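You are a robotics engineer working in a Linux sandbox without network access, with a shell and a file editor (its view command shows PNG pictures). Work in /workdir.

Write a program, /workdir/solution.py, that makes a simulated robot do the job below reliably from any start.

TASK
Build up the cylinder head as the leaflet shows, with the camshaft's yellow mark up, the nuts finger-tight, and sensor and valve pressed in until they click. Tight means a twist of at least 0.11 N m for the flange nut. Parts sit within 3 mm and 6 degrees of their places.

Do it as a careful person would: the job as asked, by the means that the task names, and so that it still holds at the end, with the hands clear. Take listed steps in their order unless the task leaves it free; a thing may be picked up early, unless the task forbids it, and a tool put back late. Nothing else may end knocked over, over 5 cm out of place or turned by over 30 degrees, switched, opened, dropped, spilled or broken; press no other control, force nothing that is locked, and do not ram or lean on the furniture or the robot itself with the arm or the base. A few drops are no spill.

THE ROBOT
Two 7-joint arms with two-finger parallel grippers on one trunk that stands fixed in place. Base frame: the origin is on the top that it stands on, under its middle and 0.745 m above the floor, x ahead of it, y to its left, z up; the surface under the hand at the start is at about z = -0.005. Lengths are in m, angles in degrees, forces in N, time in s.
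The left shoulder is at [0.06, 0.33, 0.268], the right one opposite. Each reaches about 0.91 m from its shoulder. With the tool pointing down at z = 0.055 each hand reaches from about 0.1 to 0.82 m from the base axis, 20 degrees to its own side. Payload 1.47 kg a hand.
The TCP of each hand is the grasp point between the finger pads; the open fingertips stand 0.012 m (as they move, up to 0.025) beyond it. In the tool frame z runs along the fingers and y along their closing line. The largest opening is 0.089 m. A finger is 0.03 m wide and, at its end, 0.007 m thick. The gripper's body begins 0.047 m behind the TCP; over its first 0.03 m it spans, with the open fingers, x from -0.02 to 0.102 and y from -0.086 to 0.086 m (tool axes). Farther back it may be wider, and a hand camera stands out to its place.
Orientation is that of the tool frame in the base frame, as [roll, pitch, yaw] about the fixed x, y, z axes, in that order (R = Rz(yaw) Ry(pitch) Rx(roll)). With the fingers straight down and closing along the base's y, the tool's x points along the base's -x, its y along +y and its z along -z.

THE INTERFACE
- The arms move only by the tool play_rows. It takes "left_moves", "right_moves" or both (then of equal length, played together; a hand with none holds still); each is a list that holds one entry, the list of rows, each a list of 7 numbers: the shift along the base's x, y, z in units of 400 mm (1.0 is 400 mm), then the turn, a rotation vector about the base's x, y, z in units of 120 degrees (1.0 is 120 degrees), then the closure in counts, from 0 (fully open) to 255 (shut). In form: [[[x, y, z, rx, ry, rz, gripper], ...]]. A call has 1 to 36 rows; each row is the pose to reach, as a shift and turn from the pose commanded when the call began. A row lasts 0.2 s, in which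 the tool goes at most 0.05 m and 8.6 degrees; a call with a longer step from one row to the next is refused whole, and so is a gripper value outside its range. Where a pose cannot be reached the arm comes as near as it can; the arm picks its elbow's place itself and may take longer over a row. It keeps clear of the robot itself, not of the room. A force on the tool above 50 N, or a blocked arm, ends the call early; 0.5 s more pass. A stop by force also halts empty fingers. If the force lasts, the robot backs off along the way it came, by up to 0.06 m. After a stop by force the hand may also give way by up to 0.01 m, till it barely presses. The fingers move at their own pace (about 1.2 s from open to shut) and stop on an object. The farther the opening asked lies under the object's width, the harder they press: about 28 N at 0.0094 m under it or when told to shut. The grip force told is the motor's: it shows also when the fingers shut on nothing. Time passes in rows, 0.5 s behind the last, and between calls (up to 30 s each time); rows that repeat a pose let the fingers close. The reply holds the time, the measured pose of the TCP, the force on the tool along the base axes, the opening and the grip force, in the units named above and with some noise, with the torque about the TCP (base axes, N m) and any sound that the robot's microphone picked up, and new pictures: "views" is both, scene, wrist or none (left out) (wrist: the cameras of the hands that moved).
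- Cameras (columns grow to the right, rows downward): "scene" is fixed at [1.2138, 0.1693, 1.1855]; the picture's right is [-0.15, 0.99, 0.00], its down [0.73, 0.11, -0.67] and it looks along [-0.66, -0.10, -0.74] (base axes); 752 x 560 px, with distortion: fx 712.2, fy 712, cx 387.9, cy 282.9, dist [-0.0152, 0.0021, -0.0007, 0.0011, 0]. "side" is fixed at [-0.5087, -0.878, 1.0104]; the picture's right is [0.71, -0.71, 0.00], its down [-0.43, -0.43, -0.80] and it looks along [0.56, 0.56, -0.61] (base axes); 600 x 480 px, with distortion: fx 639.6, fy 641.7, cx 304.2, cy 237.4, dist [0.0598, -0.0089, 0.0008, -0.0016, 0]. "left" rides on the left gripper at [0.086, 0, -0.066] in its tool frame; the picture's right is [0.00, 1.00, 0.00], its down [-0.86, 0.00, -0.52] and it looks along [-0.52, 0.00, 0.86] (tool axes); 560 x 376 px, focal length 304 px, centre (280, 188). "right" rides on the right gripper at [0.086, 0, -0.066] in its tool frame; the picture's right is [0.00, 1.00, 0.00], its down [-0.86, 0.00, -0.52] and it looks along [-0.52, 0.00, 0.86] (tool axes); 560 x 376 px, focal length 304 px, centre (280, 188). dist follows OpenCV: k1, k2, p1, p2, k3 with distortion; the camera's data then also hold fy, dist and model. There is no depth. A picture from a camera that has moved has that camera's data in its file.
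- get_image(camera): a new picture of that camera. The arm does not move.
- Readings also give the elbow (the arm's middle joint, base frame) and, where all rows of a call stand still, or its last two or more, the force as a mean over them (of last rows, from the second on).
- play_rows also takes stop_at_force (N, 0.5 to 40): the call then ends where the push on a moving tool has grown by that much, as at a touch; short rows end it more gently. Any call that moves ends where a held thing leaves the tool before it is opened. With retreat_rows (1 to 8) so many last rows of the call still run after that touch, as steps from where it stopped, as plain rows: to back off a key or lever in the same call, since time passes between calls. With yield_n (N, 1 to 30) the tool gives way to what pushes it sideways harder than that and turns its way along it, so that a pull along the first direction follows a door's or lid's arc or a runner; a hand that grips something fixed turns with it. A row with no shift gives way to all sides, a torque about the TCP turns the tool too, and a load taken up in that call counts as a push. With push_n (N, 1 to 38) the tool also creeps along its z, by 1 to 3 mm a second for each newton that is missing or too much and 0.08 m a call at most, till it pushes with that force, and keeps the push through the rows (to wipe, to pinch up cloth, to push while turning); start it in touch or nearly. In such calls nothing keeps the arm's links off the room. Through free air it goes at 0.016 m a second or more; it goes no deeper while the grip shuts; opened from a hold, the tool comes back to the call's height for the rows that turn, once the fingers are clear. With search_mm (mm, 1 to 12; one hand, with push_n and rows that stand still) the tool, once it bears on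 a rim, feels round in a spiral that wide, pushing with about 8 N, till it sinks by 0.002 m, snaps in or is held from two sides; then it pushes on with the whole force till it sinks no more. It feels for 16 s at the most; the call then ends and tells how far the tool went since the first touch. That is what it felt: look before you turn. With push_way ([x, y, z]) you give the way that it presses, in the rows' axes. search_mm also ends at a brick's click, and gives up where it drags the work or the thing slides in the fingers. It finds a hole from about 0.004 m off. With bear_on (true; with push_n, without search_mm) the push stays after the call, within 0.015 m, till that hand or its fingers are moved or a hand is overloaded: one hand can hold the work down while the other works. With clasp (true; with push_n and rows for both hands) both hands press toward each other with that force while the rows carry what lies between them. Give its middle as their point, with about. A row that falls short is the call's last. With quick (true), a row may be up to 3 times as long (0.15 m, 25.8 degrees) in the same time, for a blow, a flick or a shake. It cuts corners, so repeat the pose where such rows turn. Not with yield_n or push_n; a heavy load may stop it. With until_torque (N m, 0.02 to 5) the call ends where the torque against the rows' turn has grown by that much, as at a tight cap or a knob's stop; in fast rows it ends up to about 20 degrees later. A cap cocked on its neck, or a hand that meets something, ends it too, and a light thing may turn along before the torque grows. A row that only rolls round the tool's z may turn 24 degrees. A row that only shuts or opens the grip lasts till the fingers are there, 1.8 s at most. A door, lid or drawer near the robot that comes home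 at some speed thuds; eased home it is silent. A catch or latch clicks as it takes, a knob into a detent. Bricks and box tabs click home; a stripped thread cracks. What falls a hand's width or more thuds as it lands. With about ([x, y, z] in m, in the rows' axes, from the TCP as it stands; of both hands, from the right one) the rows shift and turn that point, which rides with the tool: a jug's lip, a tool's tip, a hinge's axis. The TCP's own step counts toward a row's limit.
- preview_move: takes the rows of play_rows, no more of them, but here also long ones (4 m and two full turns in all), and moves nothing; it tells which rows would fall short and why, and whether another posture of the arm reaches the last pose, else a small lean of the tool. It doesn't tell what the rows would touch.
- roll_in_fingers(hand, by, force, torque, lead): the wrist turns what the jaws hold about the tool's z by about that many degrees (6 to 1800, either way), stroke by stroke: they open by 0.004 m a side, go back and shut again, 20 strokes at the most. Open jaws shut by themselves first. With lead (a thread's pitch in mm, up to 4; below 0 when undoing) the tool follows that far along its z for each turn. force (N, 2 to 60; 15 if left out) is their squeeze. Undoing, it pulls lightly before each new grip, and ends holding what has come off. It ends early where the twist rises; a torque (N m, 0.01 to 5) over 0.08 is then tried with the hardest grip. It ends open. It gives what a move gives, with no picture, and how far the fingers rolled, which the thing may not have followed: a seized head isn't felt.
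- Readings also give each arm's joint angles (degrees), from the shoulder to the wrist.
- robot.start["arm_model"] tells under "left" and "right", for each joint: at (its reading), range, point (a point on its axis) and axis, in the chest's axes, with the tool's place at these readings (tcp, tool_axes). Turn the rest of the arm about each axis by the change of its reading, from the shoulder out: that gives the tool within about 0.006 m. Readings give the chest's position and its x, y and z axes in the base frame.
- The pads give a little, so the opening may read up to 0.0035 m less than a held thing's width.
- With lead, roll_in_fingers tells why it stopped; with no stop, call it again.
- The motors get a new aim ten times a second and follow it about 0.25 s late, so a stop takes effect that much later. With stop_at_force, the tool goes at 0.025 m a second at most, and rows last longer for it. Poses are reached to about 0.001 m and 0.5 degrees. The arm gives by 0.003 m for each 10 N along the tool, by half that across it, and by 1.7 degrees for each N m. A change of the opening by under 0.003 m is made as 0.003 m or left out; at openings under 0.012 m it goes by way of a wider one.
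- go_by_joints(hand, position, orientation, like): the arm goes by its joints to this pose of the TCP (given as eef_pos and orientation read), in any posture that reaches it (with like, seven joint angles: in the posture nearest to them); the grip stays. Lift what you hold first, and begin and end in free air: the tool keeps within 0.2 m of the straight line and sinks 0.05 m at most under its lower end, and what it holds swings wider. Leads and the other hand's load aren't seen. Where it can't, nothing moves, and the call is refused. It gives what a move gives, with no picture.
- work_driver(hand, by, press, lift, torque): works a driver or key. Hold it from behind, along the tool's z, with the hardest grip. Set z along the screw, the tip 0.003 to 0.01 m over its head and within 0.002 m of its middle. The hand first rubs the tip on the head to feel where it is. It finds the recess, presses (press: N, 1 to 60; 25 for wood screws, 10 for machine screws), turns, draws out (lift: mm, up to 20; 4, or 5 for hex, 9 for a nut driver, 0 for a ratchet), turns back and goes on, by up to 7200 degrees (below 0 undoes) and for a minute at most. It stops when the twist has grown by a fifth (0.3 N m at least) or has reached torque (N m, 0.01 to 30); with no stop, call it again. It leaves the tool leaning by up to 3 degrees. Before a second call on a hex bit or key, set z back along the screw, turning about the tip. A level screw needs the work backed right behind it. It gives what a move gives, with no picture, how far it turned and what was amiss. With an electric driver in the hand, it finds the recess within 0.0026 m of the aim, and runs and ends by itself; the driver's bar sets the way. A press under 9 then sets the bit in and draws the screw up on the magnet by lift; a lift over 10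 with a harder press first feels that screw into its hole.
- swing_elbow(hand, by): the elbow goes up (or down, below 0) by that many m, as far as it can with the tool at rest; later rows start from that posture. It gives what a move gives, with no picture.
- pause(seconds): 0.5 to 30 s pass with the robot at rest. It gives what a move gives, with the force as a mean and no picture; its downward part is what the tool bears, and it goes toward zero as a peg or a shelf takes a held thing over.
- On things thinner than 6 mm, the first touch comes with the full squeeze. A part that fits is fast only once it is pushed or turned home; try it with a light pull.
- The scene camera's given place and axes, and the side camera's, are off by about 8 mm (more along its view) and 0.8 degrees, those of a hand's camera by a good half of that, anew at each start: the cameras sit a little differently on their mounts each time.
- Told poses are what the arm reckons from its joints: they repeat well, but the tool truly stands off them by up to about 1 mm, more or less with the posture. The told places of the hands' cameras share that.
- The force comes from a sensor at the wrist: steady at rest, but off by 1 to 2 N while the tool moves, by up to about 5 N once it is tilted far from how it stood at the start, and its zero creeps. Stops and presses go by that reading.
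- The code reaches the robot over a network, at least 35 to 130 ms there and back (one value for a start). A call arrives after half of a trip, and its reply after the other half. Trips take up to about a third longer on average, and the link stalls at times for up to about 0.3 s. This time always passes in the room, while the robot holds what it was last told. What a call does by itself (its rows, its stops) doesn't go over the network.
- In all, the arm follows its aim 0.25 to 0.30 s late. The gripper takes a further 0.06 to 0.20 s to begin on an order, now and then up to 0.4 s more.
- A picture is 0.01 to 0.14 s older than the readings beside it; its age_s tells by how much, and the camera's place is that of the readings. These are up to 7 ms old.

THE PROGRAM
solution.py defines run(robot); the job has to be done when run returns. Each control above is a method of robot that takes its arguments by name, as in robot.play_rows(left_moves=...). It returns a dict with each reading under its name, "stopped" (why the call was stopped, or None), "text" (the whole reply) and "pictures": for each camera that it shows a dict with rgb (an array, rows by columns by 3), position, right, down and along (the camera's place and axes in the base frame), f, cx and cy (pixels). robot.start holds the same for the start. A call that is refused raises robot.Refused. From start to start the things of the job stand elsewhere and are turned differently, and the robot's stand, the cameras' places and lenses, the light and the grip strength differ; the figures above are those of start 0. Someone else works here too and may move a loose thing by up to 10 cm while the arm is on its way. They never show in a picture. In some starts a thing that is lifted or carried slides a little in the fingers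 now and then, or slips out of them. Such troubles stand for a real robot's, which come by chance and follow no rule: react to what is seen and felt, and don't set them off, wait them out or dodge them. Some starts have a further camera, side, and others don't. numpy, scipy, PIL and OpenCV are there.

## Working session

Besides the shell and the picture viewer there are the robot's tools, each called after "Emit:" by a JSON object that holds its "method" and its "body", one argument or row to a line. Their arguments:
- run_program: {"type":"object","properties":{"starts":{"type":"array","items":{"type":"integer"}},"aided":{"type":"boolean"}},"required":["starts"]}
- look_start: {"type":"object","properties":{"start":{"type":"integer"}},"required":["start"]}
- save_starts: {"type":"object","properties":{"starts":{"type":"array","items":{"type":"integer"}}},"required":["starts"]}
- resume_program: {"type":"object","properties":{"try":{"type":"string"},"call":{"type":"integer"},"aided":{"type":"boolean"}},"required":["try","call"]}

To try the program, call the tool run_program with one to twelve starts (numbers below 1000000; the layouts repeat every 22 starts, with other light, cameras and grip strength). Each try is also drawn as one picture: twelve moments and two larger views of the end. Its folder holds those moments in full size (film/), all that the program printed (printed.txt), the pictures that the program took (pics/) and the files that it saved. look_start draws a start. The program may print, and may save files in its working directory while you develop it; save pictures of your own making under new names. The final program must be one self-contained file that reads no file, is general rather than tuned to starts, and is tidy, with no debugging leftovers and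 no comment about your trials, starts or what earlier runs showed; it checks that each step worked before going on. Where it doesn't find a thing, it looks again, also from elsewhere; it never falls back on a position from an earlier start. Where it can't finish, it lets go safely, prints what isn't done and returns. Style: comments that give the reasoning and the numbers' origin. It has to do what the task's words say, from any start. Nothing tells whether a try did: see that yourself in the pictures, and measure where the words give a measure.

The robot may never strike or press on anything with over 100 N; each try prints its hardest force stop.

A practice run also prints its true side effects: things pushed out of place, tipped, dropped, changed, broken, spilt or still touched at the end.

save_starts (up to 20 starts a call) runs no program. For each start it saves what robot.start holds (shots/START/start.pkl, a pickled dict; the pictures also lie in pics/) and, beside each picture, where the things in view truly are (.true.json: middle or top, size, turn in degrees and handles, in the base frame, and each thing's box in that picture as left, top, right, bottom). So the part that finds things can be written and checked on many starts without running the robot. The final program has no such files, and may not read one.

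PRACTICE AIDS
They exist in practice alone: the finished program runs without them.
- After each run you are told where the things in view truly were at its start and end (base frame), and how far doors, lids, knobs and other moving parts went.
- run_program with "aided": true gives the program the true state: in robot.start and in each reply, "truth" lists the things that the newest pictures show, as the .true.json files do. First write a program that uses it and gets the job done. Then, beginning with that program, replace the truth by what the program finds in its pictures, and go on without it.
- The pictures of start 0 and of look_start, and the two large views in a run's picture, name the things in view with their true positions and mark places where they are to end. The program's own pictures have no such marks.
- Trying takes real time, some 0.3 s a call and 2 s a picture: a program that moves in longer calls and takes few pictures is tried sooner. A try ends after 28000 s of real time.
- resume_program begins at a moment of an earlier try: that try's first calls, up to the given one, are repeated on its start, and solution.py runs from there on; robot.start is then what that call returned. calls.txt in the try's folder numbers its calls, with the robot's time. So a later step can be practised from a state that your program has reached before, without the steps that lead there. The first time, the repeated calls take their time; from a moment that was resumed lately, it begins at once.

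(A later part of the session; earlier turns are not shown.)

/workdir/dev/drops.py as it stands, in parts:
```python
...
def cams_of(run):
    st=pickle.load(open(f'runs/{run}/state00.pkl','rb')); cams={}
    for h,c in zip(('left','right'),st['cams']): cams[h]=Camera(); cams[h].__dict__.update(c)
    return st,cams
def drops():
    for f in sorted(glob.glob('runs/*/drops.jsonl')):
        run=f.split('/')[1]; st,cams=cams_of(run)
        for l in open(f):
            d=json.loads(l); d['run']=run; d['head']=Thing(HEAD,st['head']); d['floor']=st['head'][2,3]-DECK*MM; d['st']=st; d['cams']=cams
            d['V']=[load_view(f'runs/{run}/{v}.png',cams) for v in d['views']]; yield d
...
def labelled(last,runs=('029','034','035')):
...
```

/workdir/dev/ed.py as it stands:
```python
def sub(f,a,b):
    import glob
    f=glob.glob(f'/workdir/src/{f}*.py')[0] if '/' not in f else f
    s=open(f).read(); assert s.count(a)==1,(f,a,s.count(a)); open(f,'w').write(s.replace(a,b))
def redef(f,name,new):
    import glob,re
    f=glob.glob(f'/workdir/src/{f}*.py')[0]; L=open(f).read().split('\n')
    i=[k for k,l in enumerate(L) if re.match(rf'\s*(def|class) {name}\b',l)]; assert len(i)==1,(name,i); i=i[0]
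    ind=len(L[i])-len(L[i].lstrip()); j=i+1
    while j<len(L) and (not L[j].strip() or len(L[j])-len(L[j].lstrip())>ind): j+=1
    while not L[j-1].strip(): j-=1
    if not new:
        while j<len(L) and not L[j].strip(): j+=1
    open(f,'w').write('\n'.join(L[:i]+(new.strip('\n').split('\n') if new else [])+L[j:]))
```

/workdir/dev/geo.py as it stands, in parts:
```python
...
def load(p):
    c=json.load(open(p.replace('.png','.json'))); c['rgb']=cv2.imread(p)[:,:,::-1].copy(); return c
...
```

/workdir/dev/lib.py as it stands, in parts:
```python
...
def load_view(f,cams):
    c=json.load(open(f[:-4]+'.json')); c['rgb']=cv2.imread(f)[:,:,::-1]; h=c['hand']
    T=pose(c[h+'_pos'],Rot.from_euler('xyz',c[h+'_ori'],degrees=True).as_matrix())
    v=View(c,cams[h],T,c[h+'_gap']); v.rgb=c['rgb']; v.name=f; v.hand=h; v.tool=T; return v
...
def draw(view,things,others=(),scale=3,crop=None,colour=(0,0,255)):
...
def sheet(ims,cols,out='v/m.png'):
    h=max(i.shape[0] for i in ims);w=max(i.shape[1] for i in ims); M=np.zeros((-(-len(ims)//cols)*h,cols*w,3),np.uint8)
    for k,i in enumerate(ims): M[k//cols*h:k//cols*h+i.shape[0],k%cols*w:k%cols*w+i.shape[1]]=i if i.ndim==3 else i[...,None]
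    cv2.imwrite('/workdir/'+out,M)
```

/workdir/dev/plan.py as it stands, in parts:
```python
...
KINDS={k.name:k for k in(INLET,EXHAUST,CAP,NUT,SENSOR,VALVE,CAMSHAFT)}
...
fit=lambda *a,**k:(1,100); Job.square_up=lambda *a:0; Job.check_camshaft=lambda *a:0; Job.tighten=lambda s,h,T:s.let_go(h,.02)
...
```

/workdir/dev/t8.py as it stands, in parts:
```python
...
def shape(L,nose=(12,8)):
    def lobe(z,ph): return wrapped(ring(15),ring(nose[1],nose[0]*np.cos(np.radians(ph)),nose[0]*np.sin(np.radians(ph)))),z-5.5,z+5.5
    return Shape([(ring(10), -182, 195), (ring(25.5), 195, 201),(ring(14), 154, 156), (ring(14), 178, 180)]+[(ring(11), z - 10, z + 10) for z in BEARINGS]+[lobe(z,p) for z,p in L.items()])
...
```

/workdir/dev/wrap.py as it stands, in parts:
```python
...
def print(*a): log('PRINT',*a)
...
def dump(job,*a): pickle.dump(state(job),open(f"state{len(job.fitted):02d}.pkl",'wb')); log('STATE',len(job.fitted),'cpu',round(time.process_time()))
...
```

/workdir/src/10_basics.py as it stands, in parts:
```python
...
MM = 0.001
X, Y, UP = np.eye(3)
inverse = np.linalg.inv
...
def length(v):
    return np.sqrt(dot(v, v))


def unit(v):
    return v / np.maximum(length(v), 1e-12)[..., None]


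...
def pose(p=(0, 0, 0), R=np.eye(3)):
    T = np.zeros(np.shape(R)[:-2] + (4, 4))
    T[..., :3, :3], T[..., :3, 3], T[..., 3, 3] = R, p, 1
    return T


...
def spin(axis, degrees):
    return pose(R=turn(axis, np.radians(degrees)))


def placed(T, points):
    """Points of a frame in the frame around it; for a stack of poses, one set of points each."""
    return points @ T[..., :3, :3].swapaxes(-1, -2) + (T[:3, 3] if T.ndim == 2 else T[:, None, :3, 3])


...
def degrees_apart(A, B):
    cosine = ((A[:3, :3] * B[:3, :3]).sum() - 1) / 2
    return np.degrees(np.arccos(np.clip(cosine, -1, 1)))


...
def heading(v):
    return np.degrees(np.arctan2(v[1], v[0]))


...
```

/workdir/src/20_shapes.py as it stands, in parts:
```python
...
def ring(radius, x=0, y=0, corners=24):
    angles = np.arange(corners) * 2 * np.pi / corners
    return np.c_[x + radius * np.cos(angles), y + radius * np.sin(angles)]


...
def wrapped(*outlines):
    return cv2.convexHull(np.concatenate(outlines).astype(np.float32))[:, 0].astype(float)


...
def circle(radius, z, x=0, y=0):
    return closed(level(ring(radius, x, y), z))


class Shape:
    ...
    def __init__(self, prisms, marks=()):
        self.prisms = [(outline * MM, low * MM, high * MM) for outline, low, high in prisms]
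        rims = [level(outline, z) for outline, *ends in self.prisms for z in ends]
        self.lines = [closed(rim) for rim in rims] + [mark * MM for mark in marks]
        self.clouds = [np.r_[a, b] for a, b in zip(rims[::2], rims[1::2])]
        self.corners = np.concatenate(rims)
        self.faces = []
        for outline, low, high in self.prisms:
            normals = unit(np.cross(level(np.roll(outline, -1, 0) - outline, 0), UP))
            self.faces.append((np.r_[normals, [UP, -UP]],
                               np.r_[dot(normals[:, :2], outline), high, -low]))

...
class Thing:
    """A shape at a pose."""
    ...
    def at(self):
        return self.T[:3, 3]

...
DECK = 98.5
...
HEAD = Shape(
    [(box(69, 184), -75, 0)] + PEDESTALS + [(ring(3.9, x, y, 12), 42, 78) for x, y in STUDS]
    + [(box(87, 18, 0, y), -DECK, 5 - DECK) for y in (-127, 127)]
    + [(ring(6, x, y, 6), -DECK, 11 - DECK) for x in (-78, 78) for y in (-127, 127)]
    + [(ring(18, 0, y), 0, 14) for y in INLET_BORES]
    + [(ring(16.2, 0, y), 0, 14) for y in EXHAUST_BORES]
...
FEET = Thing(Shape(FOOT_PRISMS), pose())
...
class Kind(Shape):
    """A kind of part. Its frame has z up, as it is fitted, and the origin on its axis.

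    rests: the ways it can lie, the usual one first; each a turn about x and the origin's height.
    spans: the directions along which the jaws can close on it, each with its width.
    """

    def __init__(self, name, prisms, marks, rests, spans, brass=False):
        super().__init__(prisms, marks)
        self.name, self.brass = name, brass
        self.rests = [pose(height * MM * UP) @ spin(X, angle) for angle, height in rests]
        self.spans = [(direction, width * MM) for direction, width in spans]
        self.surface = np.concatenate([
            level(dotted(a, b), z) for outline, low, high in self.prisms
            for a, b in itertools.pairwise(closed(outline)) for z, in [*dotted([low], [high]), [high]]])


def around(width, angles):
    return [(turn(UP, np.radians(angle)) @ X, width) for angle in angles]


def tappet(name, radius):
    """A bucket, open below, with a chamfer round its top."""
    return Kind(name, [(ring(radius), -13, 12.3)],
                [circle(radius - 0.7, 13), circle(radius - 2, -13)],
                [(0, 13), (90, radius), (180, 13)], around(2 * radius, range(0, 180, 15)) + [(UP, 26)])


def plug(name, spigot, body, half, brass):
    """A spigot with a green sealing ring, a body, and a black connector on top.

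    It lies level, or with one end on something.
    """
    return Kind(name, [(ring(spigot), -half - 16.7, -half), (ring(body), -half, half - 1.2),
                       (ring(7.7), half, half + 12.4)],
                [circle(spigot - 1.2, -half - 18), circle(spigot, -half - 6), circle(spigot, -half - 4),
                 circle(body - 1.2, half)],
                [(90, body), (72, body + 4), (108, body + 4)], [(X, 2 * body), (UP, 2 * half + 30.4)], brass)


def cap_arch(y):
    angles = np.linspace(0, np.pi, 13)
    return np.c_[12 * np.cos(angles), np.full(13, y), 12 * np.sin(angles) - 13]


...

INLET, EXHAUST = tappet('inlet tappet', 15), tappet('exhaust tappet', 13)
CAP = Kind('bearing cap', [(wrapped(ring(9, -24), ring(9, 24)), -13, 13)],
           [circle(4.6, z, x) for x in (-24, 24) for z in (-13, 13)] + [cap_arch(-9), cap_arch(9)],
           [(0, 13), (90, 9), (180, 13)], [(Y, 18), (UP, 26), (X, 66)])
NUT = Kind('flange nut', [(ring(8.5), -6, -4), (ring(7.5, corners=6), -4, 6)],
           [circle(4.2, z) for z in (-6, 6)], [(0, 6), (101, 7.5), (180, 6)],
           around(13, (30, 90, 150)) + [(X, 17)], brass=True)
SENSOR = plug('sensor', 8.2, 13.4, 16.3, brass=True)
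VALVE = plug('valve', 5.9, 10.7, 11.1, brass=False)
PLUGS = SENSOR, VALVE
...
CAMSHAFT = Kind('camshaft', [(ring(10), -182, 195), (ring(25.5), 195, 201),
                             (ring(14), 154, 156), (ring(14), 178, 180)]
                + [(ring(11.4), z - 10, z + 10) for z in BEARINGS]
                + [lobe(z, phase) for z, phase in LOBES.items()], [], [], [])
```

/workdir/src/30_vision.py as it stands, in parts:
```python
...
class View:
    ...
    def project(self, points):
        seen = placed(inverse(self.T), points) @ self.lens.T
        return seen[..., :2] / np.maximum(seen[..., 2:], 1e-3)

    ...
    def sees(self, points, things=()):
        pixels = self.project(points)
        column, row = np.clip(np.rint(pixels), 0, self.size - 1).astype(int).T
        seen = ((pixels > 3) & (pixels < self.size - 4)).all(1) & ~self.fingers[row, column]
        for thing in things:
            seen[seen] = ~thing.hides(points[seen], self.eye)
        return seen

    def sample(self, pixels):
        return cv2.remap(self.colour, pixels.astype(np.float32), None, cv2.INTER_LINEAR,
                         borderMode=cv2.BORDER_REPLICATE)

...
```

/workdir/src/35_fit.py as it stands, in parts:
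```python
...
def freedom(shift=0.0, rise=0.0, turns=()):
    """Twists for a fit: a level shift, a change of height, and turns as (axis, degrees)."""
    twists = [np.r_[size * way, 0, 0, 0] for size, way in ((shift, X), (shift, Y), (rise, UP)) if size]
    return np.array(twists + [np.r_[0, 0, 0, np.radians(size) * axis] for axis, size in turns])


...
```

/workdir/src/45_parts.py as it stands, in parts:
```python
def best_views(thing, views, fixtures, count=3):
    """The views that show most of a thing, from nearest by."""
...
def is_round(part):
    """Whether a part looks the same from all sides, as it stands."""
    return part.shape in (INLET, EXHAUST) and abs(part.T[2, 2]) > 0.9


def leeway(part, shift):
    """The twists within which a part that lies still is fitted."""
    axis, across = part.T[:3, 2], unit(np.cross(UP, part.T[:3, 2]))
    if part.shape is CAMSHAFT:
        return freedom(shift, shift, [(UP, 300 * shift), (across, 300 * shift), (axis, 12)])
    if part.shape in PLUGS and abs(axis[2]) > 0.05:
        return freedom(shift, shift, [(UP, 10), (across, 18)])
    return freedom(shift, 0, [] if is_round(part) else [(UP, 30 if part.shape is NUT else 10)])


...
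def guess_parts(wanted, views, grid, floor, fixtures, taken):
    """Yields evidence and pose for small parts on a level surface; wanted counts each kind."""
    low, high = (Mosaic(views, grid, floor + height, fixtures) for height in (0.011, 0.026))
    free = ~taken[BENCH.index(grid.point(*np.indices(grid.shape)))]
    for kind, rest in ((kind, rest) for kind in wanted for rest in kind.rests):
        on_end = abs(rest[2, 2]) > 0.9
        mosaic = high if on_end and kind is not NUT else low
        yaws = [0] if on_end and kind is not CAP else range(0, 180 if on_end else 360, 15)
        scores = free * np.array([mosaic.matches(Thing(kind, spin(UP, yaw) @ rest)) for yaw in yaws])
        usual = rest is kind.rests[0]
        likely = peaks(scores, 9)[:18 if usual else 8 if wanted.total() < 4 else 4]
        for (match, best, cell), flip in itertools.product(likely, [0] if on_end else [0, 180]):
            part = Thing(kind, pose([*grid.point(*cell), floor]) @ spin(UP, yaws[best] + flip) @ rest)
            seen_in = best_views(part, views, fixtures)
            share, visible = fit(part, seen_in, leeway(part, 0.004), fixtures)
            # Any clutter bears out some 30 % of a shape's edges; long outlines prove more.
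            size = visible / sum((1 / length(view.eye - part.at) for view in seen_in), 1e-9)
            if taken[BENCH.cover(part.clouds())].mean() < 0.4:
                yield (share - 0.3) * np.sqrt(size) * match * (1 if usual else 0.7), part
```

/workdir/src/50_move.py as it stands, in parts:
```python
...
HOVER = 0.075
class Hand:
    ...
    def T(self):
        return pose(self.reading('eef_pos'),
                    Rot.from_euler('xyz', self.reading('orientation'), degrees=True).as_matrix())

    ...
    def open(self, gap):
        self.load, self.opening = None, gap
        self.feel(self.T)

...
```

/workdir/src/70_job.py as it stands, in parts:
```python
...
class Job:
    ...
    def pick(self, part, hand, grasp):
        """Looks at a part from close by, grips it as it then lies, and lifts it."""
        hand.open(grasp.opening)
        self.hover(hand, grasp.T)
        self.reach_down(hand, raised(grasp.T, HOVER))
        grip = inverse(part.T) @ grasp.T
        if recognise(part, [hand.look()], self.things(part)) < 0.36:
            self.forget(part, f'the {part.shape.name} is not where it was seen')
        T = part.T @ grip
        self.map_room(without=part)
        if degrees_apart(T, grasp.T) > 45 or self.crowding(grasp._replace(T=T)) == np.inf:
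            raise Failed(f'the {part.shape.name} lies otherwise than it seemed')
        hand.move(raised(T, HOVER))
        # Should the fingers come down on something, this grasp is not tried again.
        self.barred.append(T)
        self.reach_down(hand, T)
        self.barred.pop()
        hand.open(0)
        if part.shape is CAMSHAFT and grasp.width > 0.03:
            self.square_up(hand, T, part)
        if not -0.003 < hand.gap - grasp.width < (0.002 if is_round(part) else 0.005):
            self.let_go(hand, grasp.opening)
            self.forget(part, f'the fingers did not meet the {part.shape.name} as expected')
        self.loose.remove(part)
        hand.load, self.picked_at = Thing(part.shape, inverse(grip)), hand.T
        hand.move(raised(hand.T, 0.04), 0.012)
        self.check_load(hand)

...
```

```bash
cd /workdir; cat > /tmp/e.py <<'E'
exec(open('dev/ed.py').read())
redef('20','tappet','''
def tappet(name, radius):
    """A bucket with chamfered ends and a shallow recess below."""
    return Kind(name, [(ring(radius), -12.3, 12.3)], [circle(radius - 0.7, z) for z in (-13, 13)],
                [(0, 13), (90, radius), (180, 13)], around(2 * radius, range(0, 180, 15)) + [(UP, 26)])
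''')
redef('20','plug','''
def plug(name, spigot, body, half, brass):
    """A spigot with a green sealing ring, a body, and a black connector on top."""
    return Kind(name, [(ring(spigot), -half - 16.7, -half), (ring(body), -half, half - 1.2),
                       (ring(7.7), half, half + 12.4)],
                [circle(spigot - 1.2, -half - 18), circle(spigot, -half - 6), circle(spigot, -half - 4),
                 circle(body - 1.2, half)], [(90, body)], [(X, 2 * body), (UP, 2 * half + 30.4)], brass)
''')
redef('20','cap_arch','''
def cap_marks():
    """The stud holes, the arch on either side, and the lines across the underside beside it."""
    arch = ring(11.5)[:13]
    return ([circle(4.6, z, x) for x in (-24, 24) for z in (-13, 13)]
            + [np.insert(arch, 1, y, 1) - 13 * UP for y in (-9, 9)]
            + [np.array([(x, -9, -13), (x, 9, -13)]) for x in (-11.5, 11.5)])
''')
sub('20','''CAP = Kind('bearing cap', [(wrapped(ring(9, -24), ring(9, 24)), -13, 13)],
           [circle(4.6, z, x) for x in (-24, 24) for z in (-13, 13)] + [cap_arch(-9), cap_arch(9)],
''','''CAP = Kind('bearing cap', [(wrapped(ring(9, -24), ring(9, 24)), -13, 13)], cap_marks(),
''')
sub('20',"""INLET, EXHAUST = tappet""","""INLET, EXHAUST = TAPPETS = tappet""")
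sub('20',"""[circle(4.2, z) for z in (-6, 6)], [(0, 6), (101, 7.5), (180, 6)],""","""[circle(4.2, z) for z in (-6, 6)], [(0, 6), (100, 7.6), (95, 8.1, 30), (180, 6)],""")
sub('20',"""        self.rests = [pose(height * MM * UP) @ spin(X, angle) for angle, height in rests]""",
"""        self.rests = [pose(height * MM * UP) @ spin(X, tip) @ spin(UP, sum(roll))
                      for tip, height, *roll in rests]""")
sub('20',"""the usual one first; each a turn about x and the origin's height.""","""the usual one first; each a turn about x, the origin's height
           and perhaps a roll about its own axis.""")
sub('45',"part.shape in (INLET, EXHAUST) and","part.shape in TAPPETS and")
sub('45',"""    if part.shape in PLUGS and abs(axis[2]) > 0.05:
        return freedom(shift, shift, [(UP, 10), (across, 18)])
""","")
redef('45','recognise','''
def shading(part, view):
    """From -1 to 1, how far light and dark bear out which end of a part is which."""
    eye = placed(inverse(part.T), view.eye)
    fan = part.T @ spin(UP, heading(eye) + np.arange(-50, 51, 10))

    def light(points):
        points = placed(fan, np.multiply(points, MM))
        seen = view.sees(points.reshape(-1, 3)).mean() > 0.6
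        return view.sample(view.project(points))[..., 0].mean(0) * seen

    if part.shape is SENSOR:
        spigot, connector = light([(8.2, 0, -27), (7.7, 0, 25)])
        return np.clip(spigot - connector, -1, 1)
    if part.shape in TAPPETS and 0.42 < abs(unit(eye)[2]) < 0.97:
        # Seen aslant, the far wall of the recess is a band that is 0.28 or more darker than what
        # lies on either side of it. On the plain end no band is darker than 0.17.
        end, radius = np.sign(eye[2]), part.shape.spans[0][1] / 2 / MM
        across = light([(inset - radius, 0, 13 * end) for inset in np.arange(0.5, 9, 0.25)])
        band = (ndimage.grey_closing(across, 15, mode='nearest') - across).max()
        return end * np.clip((0.22 - band) / 0.1, -1, 1) * across.any()
    return 0


Likeness = namedtuple('Likeness', 'evidence share part')


def likeness(part, views, twists, others, favour=0.0):
    """Fits a copy of a part. Any clutter bears out a quarter of its edges; the rest is evidence."""
    part = copy.copy(part)
    share, visible = fit(part, views, twists, others)
    ends = np.mean([shading(part, view) for view in views])
    return Likeness((share + favour + 0.1 * ends - 0.25) * visible, share, part)


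def recognise(part, views, others, thorough=False):
    """Fits a part anew, and also as it might lie otherwise; returns the share of edges borne out.

    Only several views from all round tell every way to lie, and whether it leans on something.
    """
    if part.shape is CAMSHAFT:
        poses = part.T @ spin(UP, np.arange(0, 360, 24))
    elif thorough:
        foot = pose([*part.at[:2], placed(part.T, part.shape.corners)[:, 2].min()])
        poses = [foot @ spin(UP, yaw) @ rest for rest in part.shape.rests for yaw in yaws_of(part.shape, rest)]
    else:
        poses = [part.T @ spin(X if abs(part.T[2, 2]) > 0.9 else unit(part.T[2, :3] * [1, 1, 0]), 180)]
    # What is believed is given up only for what is better by more than the scatter of the fits.
    found = [likeness(each, views, leeway(each, 0.005), others, 0.04 * (each is part))
             for each in (part, *(Thing(part.shape, T) for T in poses))]
    if thorough and part.shape is not CAMSHAFT:
        leaning = freedom(0.003, 0.005, [(UP, 8), (X, 14), (Y, 14)])
        for _ in range(3):
            found += [likeness(each.part, views, leaning, others, -0.06)
                      for each in heapq.nlargest(3, found, key=lambda each: each.share)]
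    _, share, best = max(found, key=lambda each: each.evidence)
    part.T = best.T
    return share


def yaws_of(kind, rest):
    """Turns about the vertical, close enough for a fit, in which a resting part looks different."""
    on_end = abs(rest[2, 2]) > 0.9
    return [0] if on_end and kind is not CAP else range(0, 180 if on_end else 360, 15)
''')
sub('45',"""        yaws = [0] if on_end and kind is not CAP else range(0, 180 if on_end else 360, 15)
        scores""","""        yaws = yaws_of(kind, rest)
        scores""")
sub('20',"""        self.corners = np.concatenate(rims)""","""        self.corners = np.concatenate(rims)""")
E
python /tmp/e.py; cat > /tmp/a.py <<'E'
exec(open('dev/drops.py').read())
rng=np.random.default_rng(1)
for i,d in enumerate(drops()):
    if i%2!=int(ARGS[0]) or not d['V']: continue
    k=KINDS[d['kind']]; t=time.time()
    p=Thing(k,pose([*(d['place'][:2]+rng.uniform(-.003,.003,2)),d['floor']])@spin(UP,rng.uniform(0,360))@k.rests[0])
    s=recognise(p,d['V'],[d['head'],FEET],True)
    tr=d['true'][0] if d['true'] else None
    print(d['run'],d['views'][0],len(d['V']),k.name,'share %.2f'%s,'tilt %.0f'%np.degrees(np.arccos(p.T[2,2].clip(-1,1))),'true',tr and tr['tilt'],'h %.1f'%((p.at[2]-d['floor'])*1e3),'off',((p.at-d['place'])*1e3).round(1),'ends',[round(float(shading(p,v)),1) for v in d['V']] if k in(*TAPPETS,SENSOR) else '','%.1fs'%(time.time()-t),flush=True)
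E
export OMP_NUM_THREADS=1 OPENBLAS_NUM_THREADS=1; (timeout 500 python /tmp/a.py 0 > /tmp/o1 2>&1 &  timeout 500 python /tmp/a.py 1 > /tmp/o2 2>&1; wait); cat /tmp/o1 /tmp/o2 | sort -k4,4 -s
```

```text
035_start0 v072 4 bearing cap share 0.64 tilt 90 true None h 9.0 off [-0.  -0.2  0. ] ends  2.5s
035_start1 v042 4 bearing cap share 0.57 tilt 90 true 90 h 9.0 off [ 0.6  0.2 -0. ] ends  2.7s
035_start13 v041 4 bearing cap share 0.39 tilt 0 true 0 h 13.0 off [0.6 1.1 0. ] ends  3.2s
035_start20 v080 4 bearing cap share 0.68 tilt 90 true 90 h 9.0 off [ 0.1 -0.5  0. ] ends  2.5s
035_start7 v042 4 bearing cap share 0.61 tilt 90 true 90 h 9.0 off [-0.2 -0.8  0.7] ends  2.4s
035_start7 v072 4 bearing cap share 0.48 tilt 180 true 180 h 13.0 off [0.2 0.2 0.7] ends  2.7s
035_start11 v042 4 bearing cap share 0.60 tilt 90 true 90 h 9.0 off [0.8 0.2 0.2] ends  2.4s
035_start2 v041 4 bearing cap share 0.66 tilt 90 true 90 h 9.0 off [0.1 0.4 0.6] ends  2.3s
035_start3 v042 3 bearing cap share 0.45 tilt 90 true 90 h 9.0 off [ 0.6 -0.7  0.5] ends  1.9s
035_start8 v061 4 bearing cap share 0.58 tilt 180 true None h 13.0 off [0.3 0.4 0. ] ends  2.5s
035_start1 v078 4 exhaust tappet share 0.56 tilt 90 true 90 h 13.7 off [-0.4  0.   0.7] ends [0.0, 0.0, 0.0, 0.0] 1.4s
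035_start11 v053 4 exhaust tappet share 0.60 tilt 90 true 90 h 13.7 off [0.4 0.6 0.9] ends [0.0, 0.0, 0.0, 0.0] 1.1s
035_start17 v045 4 exhaust tappet share 0.68 tilt 90 true 90 h 12.3 off [ 0.3 -1.  -0.7] ends [0.0, 0.0, 0.0, 0.0] 1.5s
035_start2 v052 4 exhaust tappet share 0.70 tilt 180 true 180 h 12.4 off [0.7 0.2 0. ] ends [1.0, 1.0, 1.0, 1.0] 1.4s
035_start20 v052 4 exhaust tappet share 0.59 tilt 178 true 180 h 10.3 off [-0.1 -0.3 -1.6] ends [1.0, 1.0, 1.0, 1.0] 1.3s
035_start3 v064 2 exhaust tappet share 0.66 tilt 0 true 180 h 13.0 off [-0.2  0.8 -2.5] ends [0.0, 0.0] 0.5s
035_start4 v045 4 exhaust tappet share 0.55 tilt 0 true 0 h 13.0 off [-0.3  0.2  0.3] ends [1.0, 1.0, 1.0, 0.8] 1.5s
035_start8 v044 4 exhaust tappet share 0.62 tilt 180 true 180 h 13.7 off [0.5 0.3 1.2] ends [1.0, 1.0, 1.0, 1.0] 1.3s
035_start13 v079 4 exhaust tappet share 0.51 tilt 178 true 180 h 10.9 off [-0.6  0.2 -2.1] ends [1.0, 1.0, 1.0, 1.0] 1.4s
035_start7 v083 4 exhaust tappet share 0.59 tilt 180 true 180 h 12.5 off [-0.1  0.2  0.2] ends [1.0, 1.0, 1.0, 1.0] 1.4s
035_start10 v038 4 flange nut share 0.60 tilt 100 true 100 h 7.6 off [ 0.2 -0.4  0.2] ends  2.2s
035_start13 v068 4 flange nut share 0.51 tilt 100 true 95 h 7.6 off [0.1 0.3 0.6] ends  1.8s
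035_start20 v038 4 flange nut share 0.62 tilt 0 true 0 h 6.0 off [-0.2  0.4  1. ] ends  2.0s
035_start0 v051 4 inlet tappet share 0.69 tilt 180 true None h 12.5 off [-0.3  0.1 -0.5] ends [1.0, -0.1, 1.0, 1.0] 1.5s
035_start0 v084 4 inlet tappet share 0.22 tilt 0 true None h 13.0 off [ 2.3 -5.1  7. ] ends [1.0, 1.0, -0.2, 0.8] 1.4s
035_start1 v089 4 inlet tappet share 0.56 tilt 90 true 90 h 15.7 off [0.2 0.7 0.7] ends [0.0, 0.0, 0.0, 0.0] 1.4s
035_start3 v073 4 inlet tappet share 0.57 tilt 0 true None h 13.0 off [ 0.3 -0.3  0. ] ends [0.6, 0.0, 0.0, 0.0] 1.1s
035_start4 v056 4 inlet tappet share 0.54 tilt 90 true 90 h 15.7 off [0.3 0.1 1. ] ends [0.0, 0.0, 0.0, 0.0] 1.1s
035_start13 v057 4 sensor share 0.08 tilt 90 true None h 13.4 off [-9.9 -4.4  7.4] ends [0.3, 0.6, 0.7, 0.6] 2.0s
035_start1 v059 4 valve share 0.15 tilt 90 true None h 10.7 off [ 1.4 -0.  -2.3] ends  2.0s
035_start11 v067 4 valve share 0.64 tilt 90 true None h 10.7 off [-0.2 -0.6  0. ] ends  2.1s
035_start20 v066 4 valve share 0.17 tilt 90 true None h 10.7 off [-2.5  2.2 -2.3] ends  1.8s
035_start7 v059 4 valve share 0.06 tilt 90 true None h 10.7 off [5.1 3.5 4.7] ends  2.0s
```

```bash
cd /workdir; cat > /tmp/e.py <<'E'
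exec(open('dev/ed.py').read())
sub('45','''        for _ in range(3):
            found += [likeness(each.part, views, leaning, others, -0.06)
                      for each in heapq.nlargest(3, found, key=lambda each: each.share)]
''','''        for flat in heapq.nlargest(3, found, key=lambda each: each.share):
            propped = flat
            for _ in range(3):
                propped = likeness(propped.part, views, leaning, others, -0.04)
            found += [propped] * bool(propped.part.at[2] > flat.part.at[2] + 0.002)
''')
E
python /tmp/e.py; cat > /tmp/b.py <<'E'
exec(open('dev/drops.py').read())
ims=[]
for run,ns,k,xy in [('034_start12',(130,167,268,269,274),VALVE,None),('034_start9',range(101,115),NUT,(.501,-.309)),('034_start18',(145,150,155,192),NUT,(.323,-.061)),('034_start18',(97,100,106,111),CAP,None),('034_start18',(43,),None,None)]:
    st,cams=cams_of(run); head=Thing(HEAD,st['head']); floor=head.at[2]-DECK*MM
    V=[load_view(f'runs/{run}/v{n:03d}.png',cams) for n in ns]
    if xy is None:
        d=json.load(open(V[0].name[:-4]+'.json')); aim=placed(V[0].tool,.02*UP)-HOVER*UP
        p=min((Thing(KINDS[n],np.array(T)) for n,T in d['loose']),key=lambda t:length(t.at-aim))
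    else: p=Thing(k,pose([*xy,floor])@k.rests[0])
    V=best_views(p,V,[head],4); t=time.time()
    q=copy.copy(p); s1=recognise(q,V[:1],[head])
    s=recognise(p,V,[head],True)
    print(run,p.shape.name,[(v.name[-7:-4],round(length(v.eye-p.at),2)) for v in V],'single %.2f tilt %.0f |'%(s1,np.degrees(np.arccos(q.T[2,2].clip(-1,1)))),'share %.2f'%s,'tilt %.0f'%np.degrees(np.arccos(p.T[2,2].clip(-1,1))),'h %.1f'%((p.at[2]-floor)*1e3),time.time()-t)
    ims+=[draw(v,[p],[head],scale=3,crop=50) for v in V[:2]]
sheet(ims,4)
E
cat > /tmp/c.py <<'E'
exec(open('dev/drops.py').read())
S={}
for run,v,p,tr,head in labelled('pick'):
    if p.shape is CAMSHAFT: continue
    T=p.T; s=recognise(p,[v],[head,FEET]); flip=degrees_apart(T,p.T)>90
    S.setdefault(p.shape.name,[]).append(round(float(s),2))
    if flip or s<.4 or (tr and abs(np.cos(np.radians(tr['tilt']))-p.T[2,2])>.3): print(run,v.name[-8:],p.shape.name,'%.2f'%s,'flip' if flip else '','now %.1f'%p.T[2,2],'true',tr and tr['tilt'])
for k in S: print(k,sorted(S[k]))
E
export OMP_NUM_THREADS=1 OPENBLAS_NUM_THREADS=1; (timeout 500 python /tmp/b.py > /tmp/o1 2>&1 &  timeout 500 python /tmp/c.py > /tmp/o2 2>&1; wait); cat /tmp/o1 /tmp/o2
```

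```text
034_start12 valve [('274', np.float64(0.17)), ('130', np.float64(0.17)), ('269', np.float64(0.18)), ('268', np.float64(0.18))] single 0.28 tilt 90 | share 0.56 tilt 69 h 15.6 1.9498510360717773
034_start9 flange nut [('114', np.float64(0.17)), ('108', np.float64(0.17)), ('107', np.float64(0.17)), ('102', np.float64(0.17))] single 0.31 tilt 0 | share 0.52 tilt 100 h 7.6 2.1069772243499756
034_start18 flange nut [('150', np.float64(0.17)), ('192', np.float64(0.18)), ('145', np.float64(0.18)), ('155', np.float64(0.19))] single 0.28 tilt 180 | share 0.37 tilt 100 h 7.6 2.027318000793457
034_start18 bearing cap [('097', np.float64(0.2)), ('100', np.float64(0.2))] single 0.75 tilt 0 | share 0.33 tilt 0 h 13.0 1.489532709121704
034_start18 inlet tappet [('043', np.float64(0.18))] single 0.60 tilt 180 | share 0.61 tilt 180 h 13.7 0.3876950740814209
029_start0 v038.png inlet tappet 0.59 flip now -1.0 true 0
029_start0 v043.png inlet tappet 0.72 flip now -1.0 true 0
029_start0 v046.png exhaust tappet 0.71 flip now -1.0 true 0
029_start12 v044.png exhaust tappet 0.72 flip now -1.0 true 0
029_start13 v032.png inlet tappet 0.68 flip now -1.0 true 0
029_start13 v041.png inlet tappet 0.73 flip now -1.0 true 0
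029_start14 v031.png inlet tappet 0.67 flip now -1.0 true 0
029_start14 v034.png inlet tappet 0.67 flip now -1.0 true 0
029_start14 v037.png inlet tappet 0.66 flip now -1.0 true 0
029_start14 v040.png inlet tappet 0.70 flip now -1.0 true 0
029_start14 v042.png inlet tappet 0.75 flip now -1.0 true 0
029_start14 v051.png exhaust tappet 0.77 flip now -1.0 true 0
029_start17 v032.png inlet tappet 0.65 flip now -1.0 true 0
029_start17 v035.png inlet tappet 0.65 flip now -1.0 true 0
029_start17 v040.png inlet tappet 0.62 flip now -1.0 true 0
029_start17 v045.png inlet tappet 0.72 flip now -1.0 true 0
029_start17 v050.png inlet tappet 0.67 flip now -1.0 true 0
029_start18 v032.png inlet tappet 0.54 flip now -1.0 true 0
029_start18 v044.png inlet tappet 0.62 flip now -1.0 true 0
029_start19 v031.png inlet tappet 0.51 flip now -1.0 true 0
029_start19 v034.png inlet tappet 0.56 flip now -1.0 true 0
029_start19 v037.png inlet tappet 0.59 flip now -1.0 true 0
029_start19 v039.png inlet tappet 0.53 flip now -1.0 true 0
029_start19 v042.png inlet tappet 0.70 flip now -1.0 true 0
029_start19 v045.png exhaust tappet 0.73 flip now -1.0 true 0
029_start20 v034.png inlet tappet 0.60 flip now -1.0 true 0
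029_start20 v037.png inlet tappet 0.59 flip now -1.0 true 0
029_start20 v040.png inlet tappet 0.65 flip now -1.0 true 0
029_start20 v042.png inlet tappet 0.64 flip now -1.0 true 0
029_start20 v051.png exhaust tappet 0.72 flip now -1.0 true 0
029_start21 v031.png inlet tappet 0.64 flip now -1.0 true 0
029_start21 v034.png inlet tappet 0.55 flip now -1.0 true 0
029_start21 v040.png inlet tappet 0.63 flip now -1.0 true 0
029_start21 v051.png exhaust tappet 0.72 flip now -1.0 true 0
029_start4 v031.png inlet tappet 0.64 flip now -1.0 true 0
029_start8 v034.png inlet tappet 0.62 flip now -1.0 true 0
029_start8 v040.png inlet tappet 0.67 flip now -1.0 true 0
029_start9 v031.png inlet tappet 0.66 flip now -1.0 true 0
029_start9 v034.png inlet tappet 0.70 flip now -1.0 true 0
029_start9 v037.png inlet tappet 0.67 flip now -1.0 true 0
029_start9 v040.png inlet tappet 0.69 flip now -1.0 true 0
029_start9 v046.png exhaust tappet 0.76 flip now -1.0 true 0
029_start9 v049.png exhaust tappet 0.79 flip now -1.0 true 0
029_start9 v052.png exhaust tappet 0.80 flip now -1.0 true 0
034_start12 v038.png inlet tappet 0.61 flip now -1.0 true 0
034_start12 v044.png exhaust tappet 0.71 flip now -1.0 true 0
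034_start12 v130.png valve 0.33  now 0.0 true None
034_start12 v167.png valve 0.26  now 0.0 true None
034_start12 v268.png valve 0.33 flip now -0.0 true None
034_start12 v269.png valve 0.22  now -0.0 true None
034_start12 v276.png valve 0.12  now 0.4 true None
034_start14 v032.png inlet tappet 0.67 flip now -1.0 true 0
034_start14 v035.png inlet tappet 0.64 flip now -1.0 true 0
034_start14 v038.png inlet tappet 0.67 flip now -1.0 true 0
034_start14 v041.png inlet tappet 0.70 flip now -1.0 true 0
034_start14 v043.png inlet tappet 0.69 flip now -1.0 true 0
034_start14 v051.png exhaust tappet 0.73 flip now -1.0 true 0
034_start14 v054.png exhaust tappet 0.77 flip now -1.0 true 0
034_start14 v105.png sensor 0.74 flip now -0.0 true None
034_start14 v107.png sensor 0.70 flip now -0.0 true None
034_start18 v040.png inlet tappet 0.67 flip now -1.0 true 0
034_start18 v043.png inlet tappet 0.60 flip now -1.0 true 180
034_start18 v046.png inlet tappet 0.57 flip now -1.0 true 0
034_start18 v048.png inlet tappet 0.67 flip now -1.0 true 0
034_start18 v097.png bearing cap 0.75  now 1.0 true 180
034_start18 v106.png bearing cap 0.65  now 1.0 true 180
034_start18 v111.png bearing cap 0.65  now 1.0 true 180
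034_start18 v145.png flange nut 0.31  now 1.0 true 95
034_start18 v150.png flange nut 0.32  now -0.2 true 95
034_start18 v155.png flange nut 0.24  now -1.0 true 95
034_start18 v192.png flange nut 0.19  now -1.0 true 95
034_start18 v197.png flange nut 0.36  now -1.0 true 95
034_start18 v198.png flange nut 0.30  now -1.0 true 95
034_start18 v235.png flange nut 0.32  now -1.0 true 95
034_start18 v240.png flange nut 0.24  now -0.2 true None
034_start9 v032.png inlet tappet 0.68 flip now -1.0 true 0
034_start9 v035.png inlet tappet 0.61 flip now -1.0 true 0
034_start9 v038.png inlet tappet 0.62 flip now -1.0 true 0
034_start9 v041.png inlet tappet 0.67 flip now -1.0 true 0
034_start9 v044.png exhaust tappet 0.77 flip now -1.0 true 0
034_start9 v047.png exhaust tappet 0.76 flip now -1.0 true 0
034_start9 v053.png exhaust tappet 0.62 flip now -1.0 true 0
034_start9 v102.png flange nut 0.33  now 1.0 true None
034_start9 v107.png flange nut 0.37 flip now 1.0 true None
034_start9 v108.png flange nut 0.34  now 1.0 true None
034_start9 v113.png flange nut 0.35 flip now 1.0 true None
034_start9 v114.png flange nut 0.28  now 1.0 true None
034_start9 v119.png flange nut 0.39 flip now 1.0 true None
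034_start9 v120.png flange nut 0.31  now 1.0 true None
034_start9 v125.png flange nut 0.35 flip now 1.0 true None
034_start9 v126.png flange nut 0.39  now 1.0 true None
034_start9 v128.png flange nut 0.31  now 1.0 true None
034_start9 v129.png flange nut 0.36  now -1.0 true None
035_start0 v041.png exhaust tappet 0.73 flip now -1.0 true 0
035_start1 v049.png inlet tappet 0.58 flip now -1.0 true 0
035_start1 v093.png flange nut 0.06 flip now -1.0 true None
035_start10 v047.png inlet tappet 0.67 flip now -1.0 true 0
035_start10 v061.png inlet tappet 0.67 flip now -1.0 true 0
035_start11 v057.png inlet tappet 0.57 flip now -1.0 true 0
035_start11 v077.png inlet tappet 0.66 flip now -1.0 true 0
035_start13 v047.png inlet tappet 0.68 flip now -1.0 true 0
035_start13 v083.png inlet tappet 0.73 flip now -1.0 true 0
035_start17 v049.png inlet tappet 0.63 flip now -1.0 true 0
035_start17 v055.png exhaust tappet 0.73 flip now -1.0 true 0
035_start17 v058.png inlet tappet 0.67 flip now -1.0 true 0
035_start2 v056.png inlet tappet 0.57 flip now -1.0 true 0
035_start2 v067.png exhaust tappet 0.75 flip now -1.0 true 0
035_start2 v070.png inlet tappet 0.72 flip now -1.0 true 0
035_start20 v045.png exhaust tappet 0.71 flip now -1.0 true 0
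035_start20 v087.png inlet tappet 0.58 flip now -1.0 true 0
035_start3 v035.png bearing cap 0.39  now 1.0 true 0
035_start3 v045.png exhaust tappet 0.72 flip now -1.0 true 0
035_start3 v066.png inlet tappet 0.64 flip now -1.0 true 0
035_start4 v065.png exhaust tappet 0.74 flip now -1.0 true 0
035_start4 v068.png inlet tappet 0.72 flip now -1.0 true 0
035_start7 v046.png exhaust tappet 0.72 flip now -1.0 true 0
inlet tappet [0.51, 0.53, 0.54, 0.55, 0.56, 0.57, 0.57, 0.57, 0.57, 0.58, 0.58, 0.59, 0.59, 0.59, 0.6, 0.6, 0.6, 0.6, 0.61, 0.61, 0.61, 0.62, 0.62, 0.62, 0.62, 0.62, 0.62, 0.63, 0.63, 0.63, 0.64, 0.64, 0.64, 0.64, 0.64, 0.64, 0.64, 0.64, 0.64, 0.64, 0.64, 0.64, 0.64, 0.65, 0.65, 0.65, 0.65, 0.65, 0.65, 0.65, 0.65, 0.66, 0.66, 0.66, 0.66, 0.66, 0.67, 0.67, 0.67, 0.67, 0.67, 0.67, 0.67, 0.67, 0.67, 0.67, 0.67, 0.67, 0.67, 0.67, 0.67, 0.67, 0.67, 0.68, 0.68, 0.68, 0.68, 0.68, 0.68, 0.69, 0.69, 0.69, 0.7, 0.7, 0.7, 0.7, 0.71, 0.72, 0.72, 0.72, 0.72, 0.73, 0.73, 0.75, 0.75]
exhaust tappet [0.58, 0.6, 0.62, 0.62, 0.63, 0.63, 0.63, 0.66, 0.66, 0.67, 0.67, 0.67, 0.68, 0.68, 0.68, 0.69, 0.69, 0.7, 0.7, 0.7, 0.7, 0.7, 0.7, 0.71, 0.71, 0.71, 0.71, 0.71, 0.71, 0.71, 0.71, 0.71, 0.71, 0.72, 0.72, 0.72, 0.72, 0.72, 0.72, 0.72, 0.72, 0.72, 0.72, 0.73, 0.73, 0.73, 0.73, 0.73, 0.73, 0.73, 0.73, 0.73, 0.74, 0.74, 0.74, 0.74, 0.75, 0.75, 0.75, 0.75, 0.75, 0.76, 0.76, 0.76, 0.76, 0.77, 0.77, 0.77, 0.77, 0.78, 0.79, 0.79, 0.79, 0.8]
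bearing cap [0.39, 0.41, 0.43, 0.44, 0.48, 0.51, 0.52, 0.53, 0.53, 0.53, 0.54, 0.54, 0.57, 0.58, 0.59, 0.6, 0.6, 0.62, 0.63, 0.63, 0.64, 0.65, 0.65, 0.66, 0.66, 0.67, 0.68, 0.69, 0.7, 0.72, 0.73, 0.73, 0.73, 0.73, 0.75, 0.75, 0.75, 0.75, 0.76, 0.76, 0.77, 0.78, 0.78, 0.78, 0.8, 0.8, 0.8, 0.8, 0.8, 0.8, 0.8, 0.81]
flange nut [0.06, 0.19, 0.24, 0.24, 0.28, 0.3, 0.31, 0.31, 0.31, 0.32, 0.32, 0.33, 0.34, 0.35, 0.35, 0.36, 0.36, 0.37, 0.39, 0.39, 0.43, 0.43, 0.47, 0.55, 0.56, 0.57, 0.59, 0.59, 0.59, 0.59, 0.6, 0.61, 0.61, 0.61, 0.62, 0.63, 0.63, 0.63, 0.64, 0.64, 0.64, 0.65, 0.66, 0.66, 0.66, 0.66, 0.66, 0.67, 0.67, 0.67, 0.67, 0.67, 0.67, 0.67, 0.67, 0.67, 0.68, 0.68, 0.68, 0.68, 0.69, 0.69, 0.69, 0.69, 0.69, 0.69, 0.7, 0.7, 0.7, 0.7, 0.7, 0.7, 0.71, 0.71, 0.71, 0.71, 0.72, 0.72, 0.72, 0.72, 0.72, 0.72, 0.72, 0.73, 0.73, 0.73, 0.73, 0.74, 0.74, 0.75, 0.75, 0.75, 0.77, 0.78]
valve [0.12, 0.22, 0.26, 0.33, 0.33, 0.58, 0.59, 0.6, 0.61, 0.66, 0.67, 0.71, 0.73]
sensor [0.48, 0.58, 0.59, 0.62, 0.67, 0.67, 0.7, 0.74]
```

View /workdir/v/m.png

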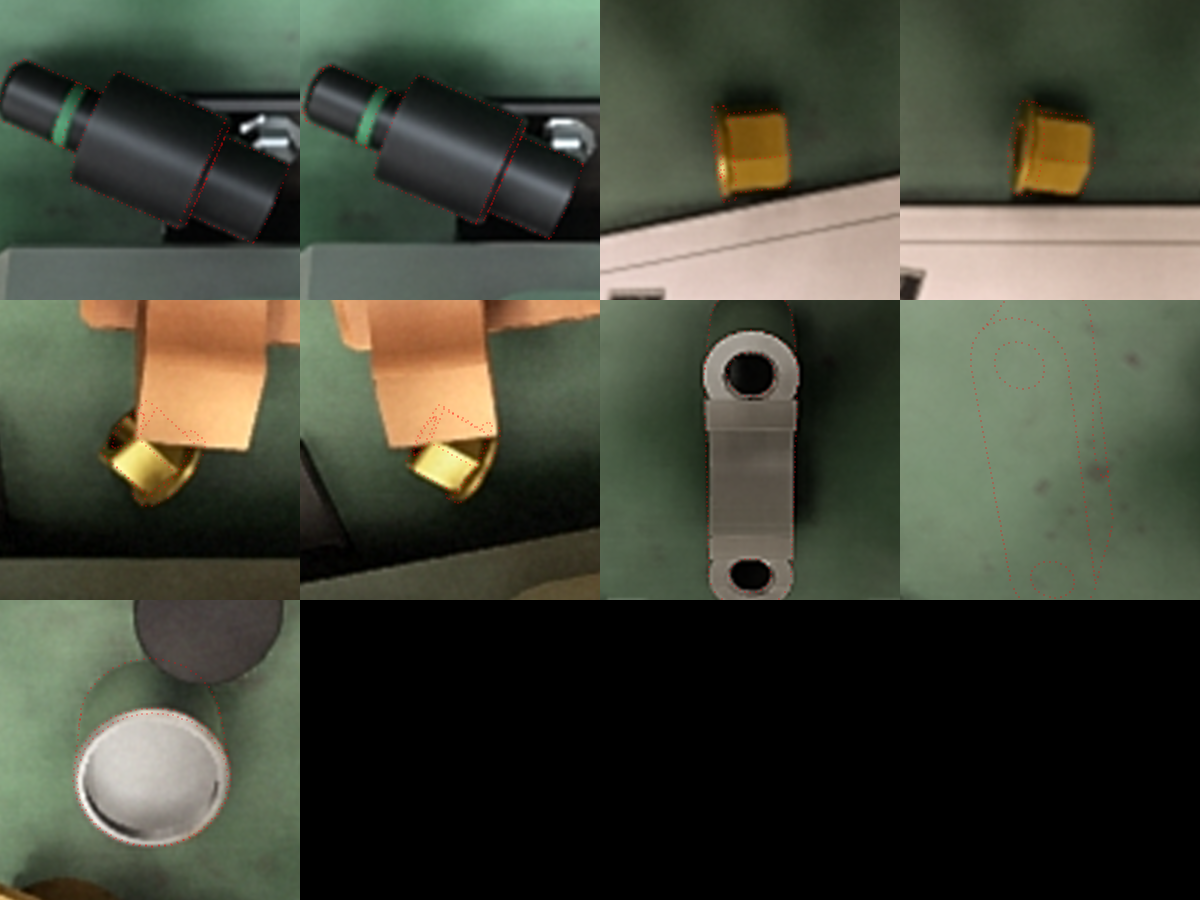

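```bash
cd /workdir; cat > /tmp/e.py <<'E'
exec(open('dev/ed.py').read())
sub('45',"""        band = (ndimage.grey_closing(across, 15, mode='nearest') - across).max()
""","""        band = max(min(across[:k + 1].max(), across[k:k + 11].max()) - across[k] for k in range(len(across)))
""")
sub('20',"for x in (-11.5, 11.5)])","for x in (-19, -11.5, 11.5, 19)])")
E
python /tmp/e.py; cat > /tmp/c.py <<'E'
exec(open('dev/drops.py').read())
S={}; C=[]
for run,v,p,tr,head in labelled('pick'):
    if p.shape not in (*TAPPETS,CAP) or not tr: continue
    T=p.T; s=recognise(p,[v],[head,FEET]); flip=degrees_apart(T,p.T)>90
    if p.shape in TAPPETS: S.setdefault(tr['tilt'],[]).append(round(float(shading(p,v)*np.sign(p.T[2,2])),1))
    if flip or abs(np.cos(np.radians(tr['tilt']))-p.T[2,2])>.3: C.append((run,v.name[-8:],p.shape.name,'%.2f'%s,'flip' if flip else '','now %.1f'%p.T[2,2],'true',tr and tr['tilt']))
for k in S: print(k,sorted(Counter(S[k]).items()))
print(len(C)); [print(*c) for c in C[:14]]
E
timeout 500 python /tmp/c.py
```

```text
0 [(-1.0, 1), (-0.9, 1), (-0.6, 1), (-0.4, 1), (0.1, 1), (0.2, 1), (0.5, 2), (0.6, 1), (0.7, 2), (0.8, 4), (0.9, 2), (1.0, 148)]
180 [(-0.9, 1)]
8
029_start9 v046.png exhaust tappet 0.76 flip now -1.0 true 0
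029_start9 v052.png exhaust tappet 0.80 flip now -1.0 true 0
034_start14 v051.png exhaust tappet 0.73 flip now -1.0 true 0
034_start18 v043.png inlet tappet 0.60 flip now -1.0 true 180
034_start18 v097.png bearing cap 0.75  now 1.0 true 180
034_start18 v106.png bearing cap 0.65  now 1.0 true 180
034_start18 v111.png bearing cap 0.65  now 1.0 true 180
034_start9 v047.png exhaust tappet 0.76 flip now -1.0 true 0
```

```bash
cd /workdir; cat > /tmp/c.py <<'E'
exec(open('dev/drops.py').read())
def prof(part,view):
    eye = placed(inverse(part.T), view.eye); fan = part.T @ spin(UP, heading(eye) + np.arange(-60, 61, 10))
    end, radius = np.sign(eye[2]), part.shape.spans[0][1] / 2 / MM
    P=placed(fan,np.array([(i - radius, 0, 13 * end) for i in np.arange(-1, 9, 0.25)])*MM)
    return view.sample(view.project(P))[...,0], abs(unit(eye)[2]), length(eye)
R=[]; ims=[]
for run,v,p,tr,head in labelled('pick'):
    if p.shape not in TAPPETS or not tr: continue
    fit(p,[v],leeway(p,.005),[head]); R.append((tr['tilt'],*prof(p,v),v.name))
    if shading(p,v)*np.sign(p.T[2,2])<.3: ims.append(draw(v,[p],[head],scale=4,crop=40))
for d in drops():
    k=KINDS[d['kind']]
    if k in TAPPETS and d['true'] and d['true'][0]['tilt'] in(0,180):
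        p=Thing(k,pose([*d['place'][:2],d['floor']])@k.rests[0]); fit(p,d['V'],leeway(p,.004))
        for v in d['V']: R.append((d['true'][0]['tilt'],*prof(p,v),v.name))
pickle.dump(R,open('/tmp/prof.pkl','wb')); sheet(ims[:8],4)
E
timeout 500 python /tmp/c.py
```

```text
(no output)
```

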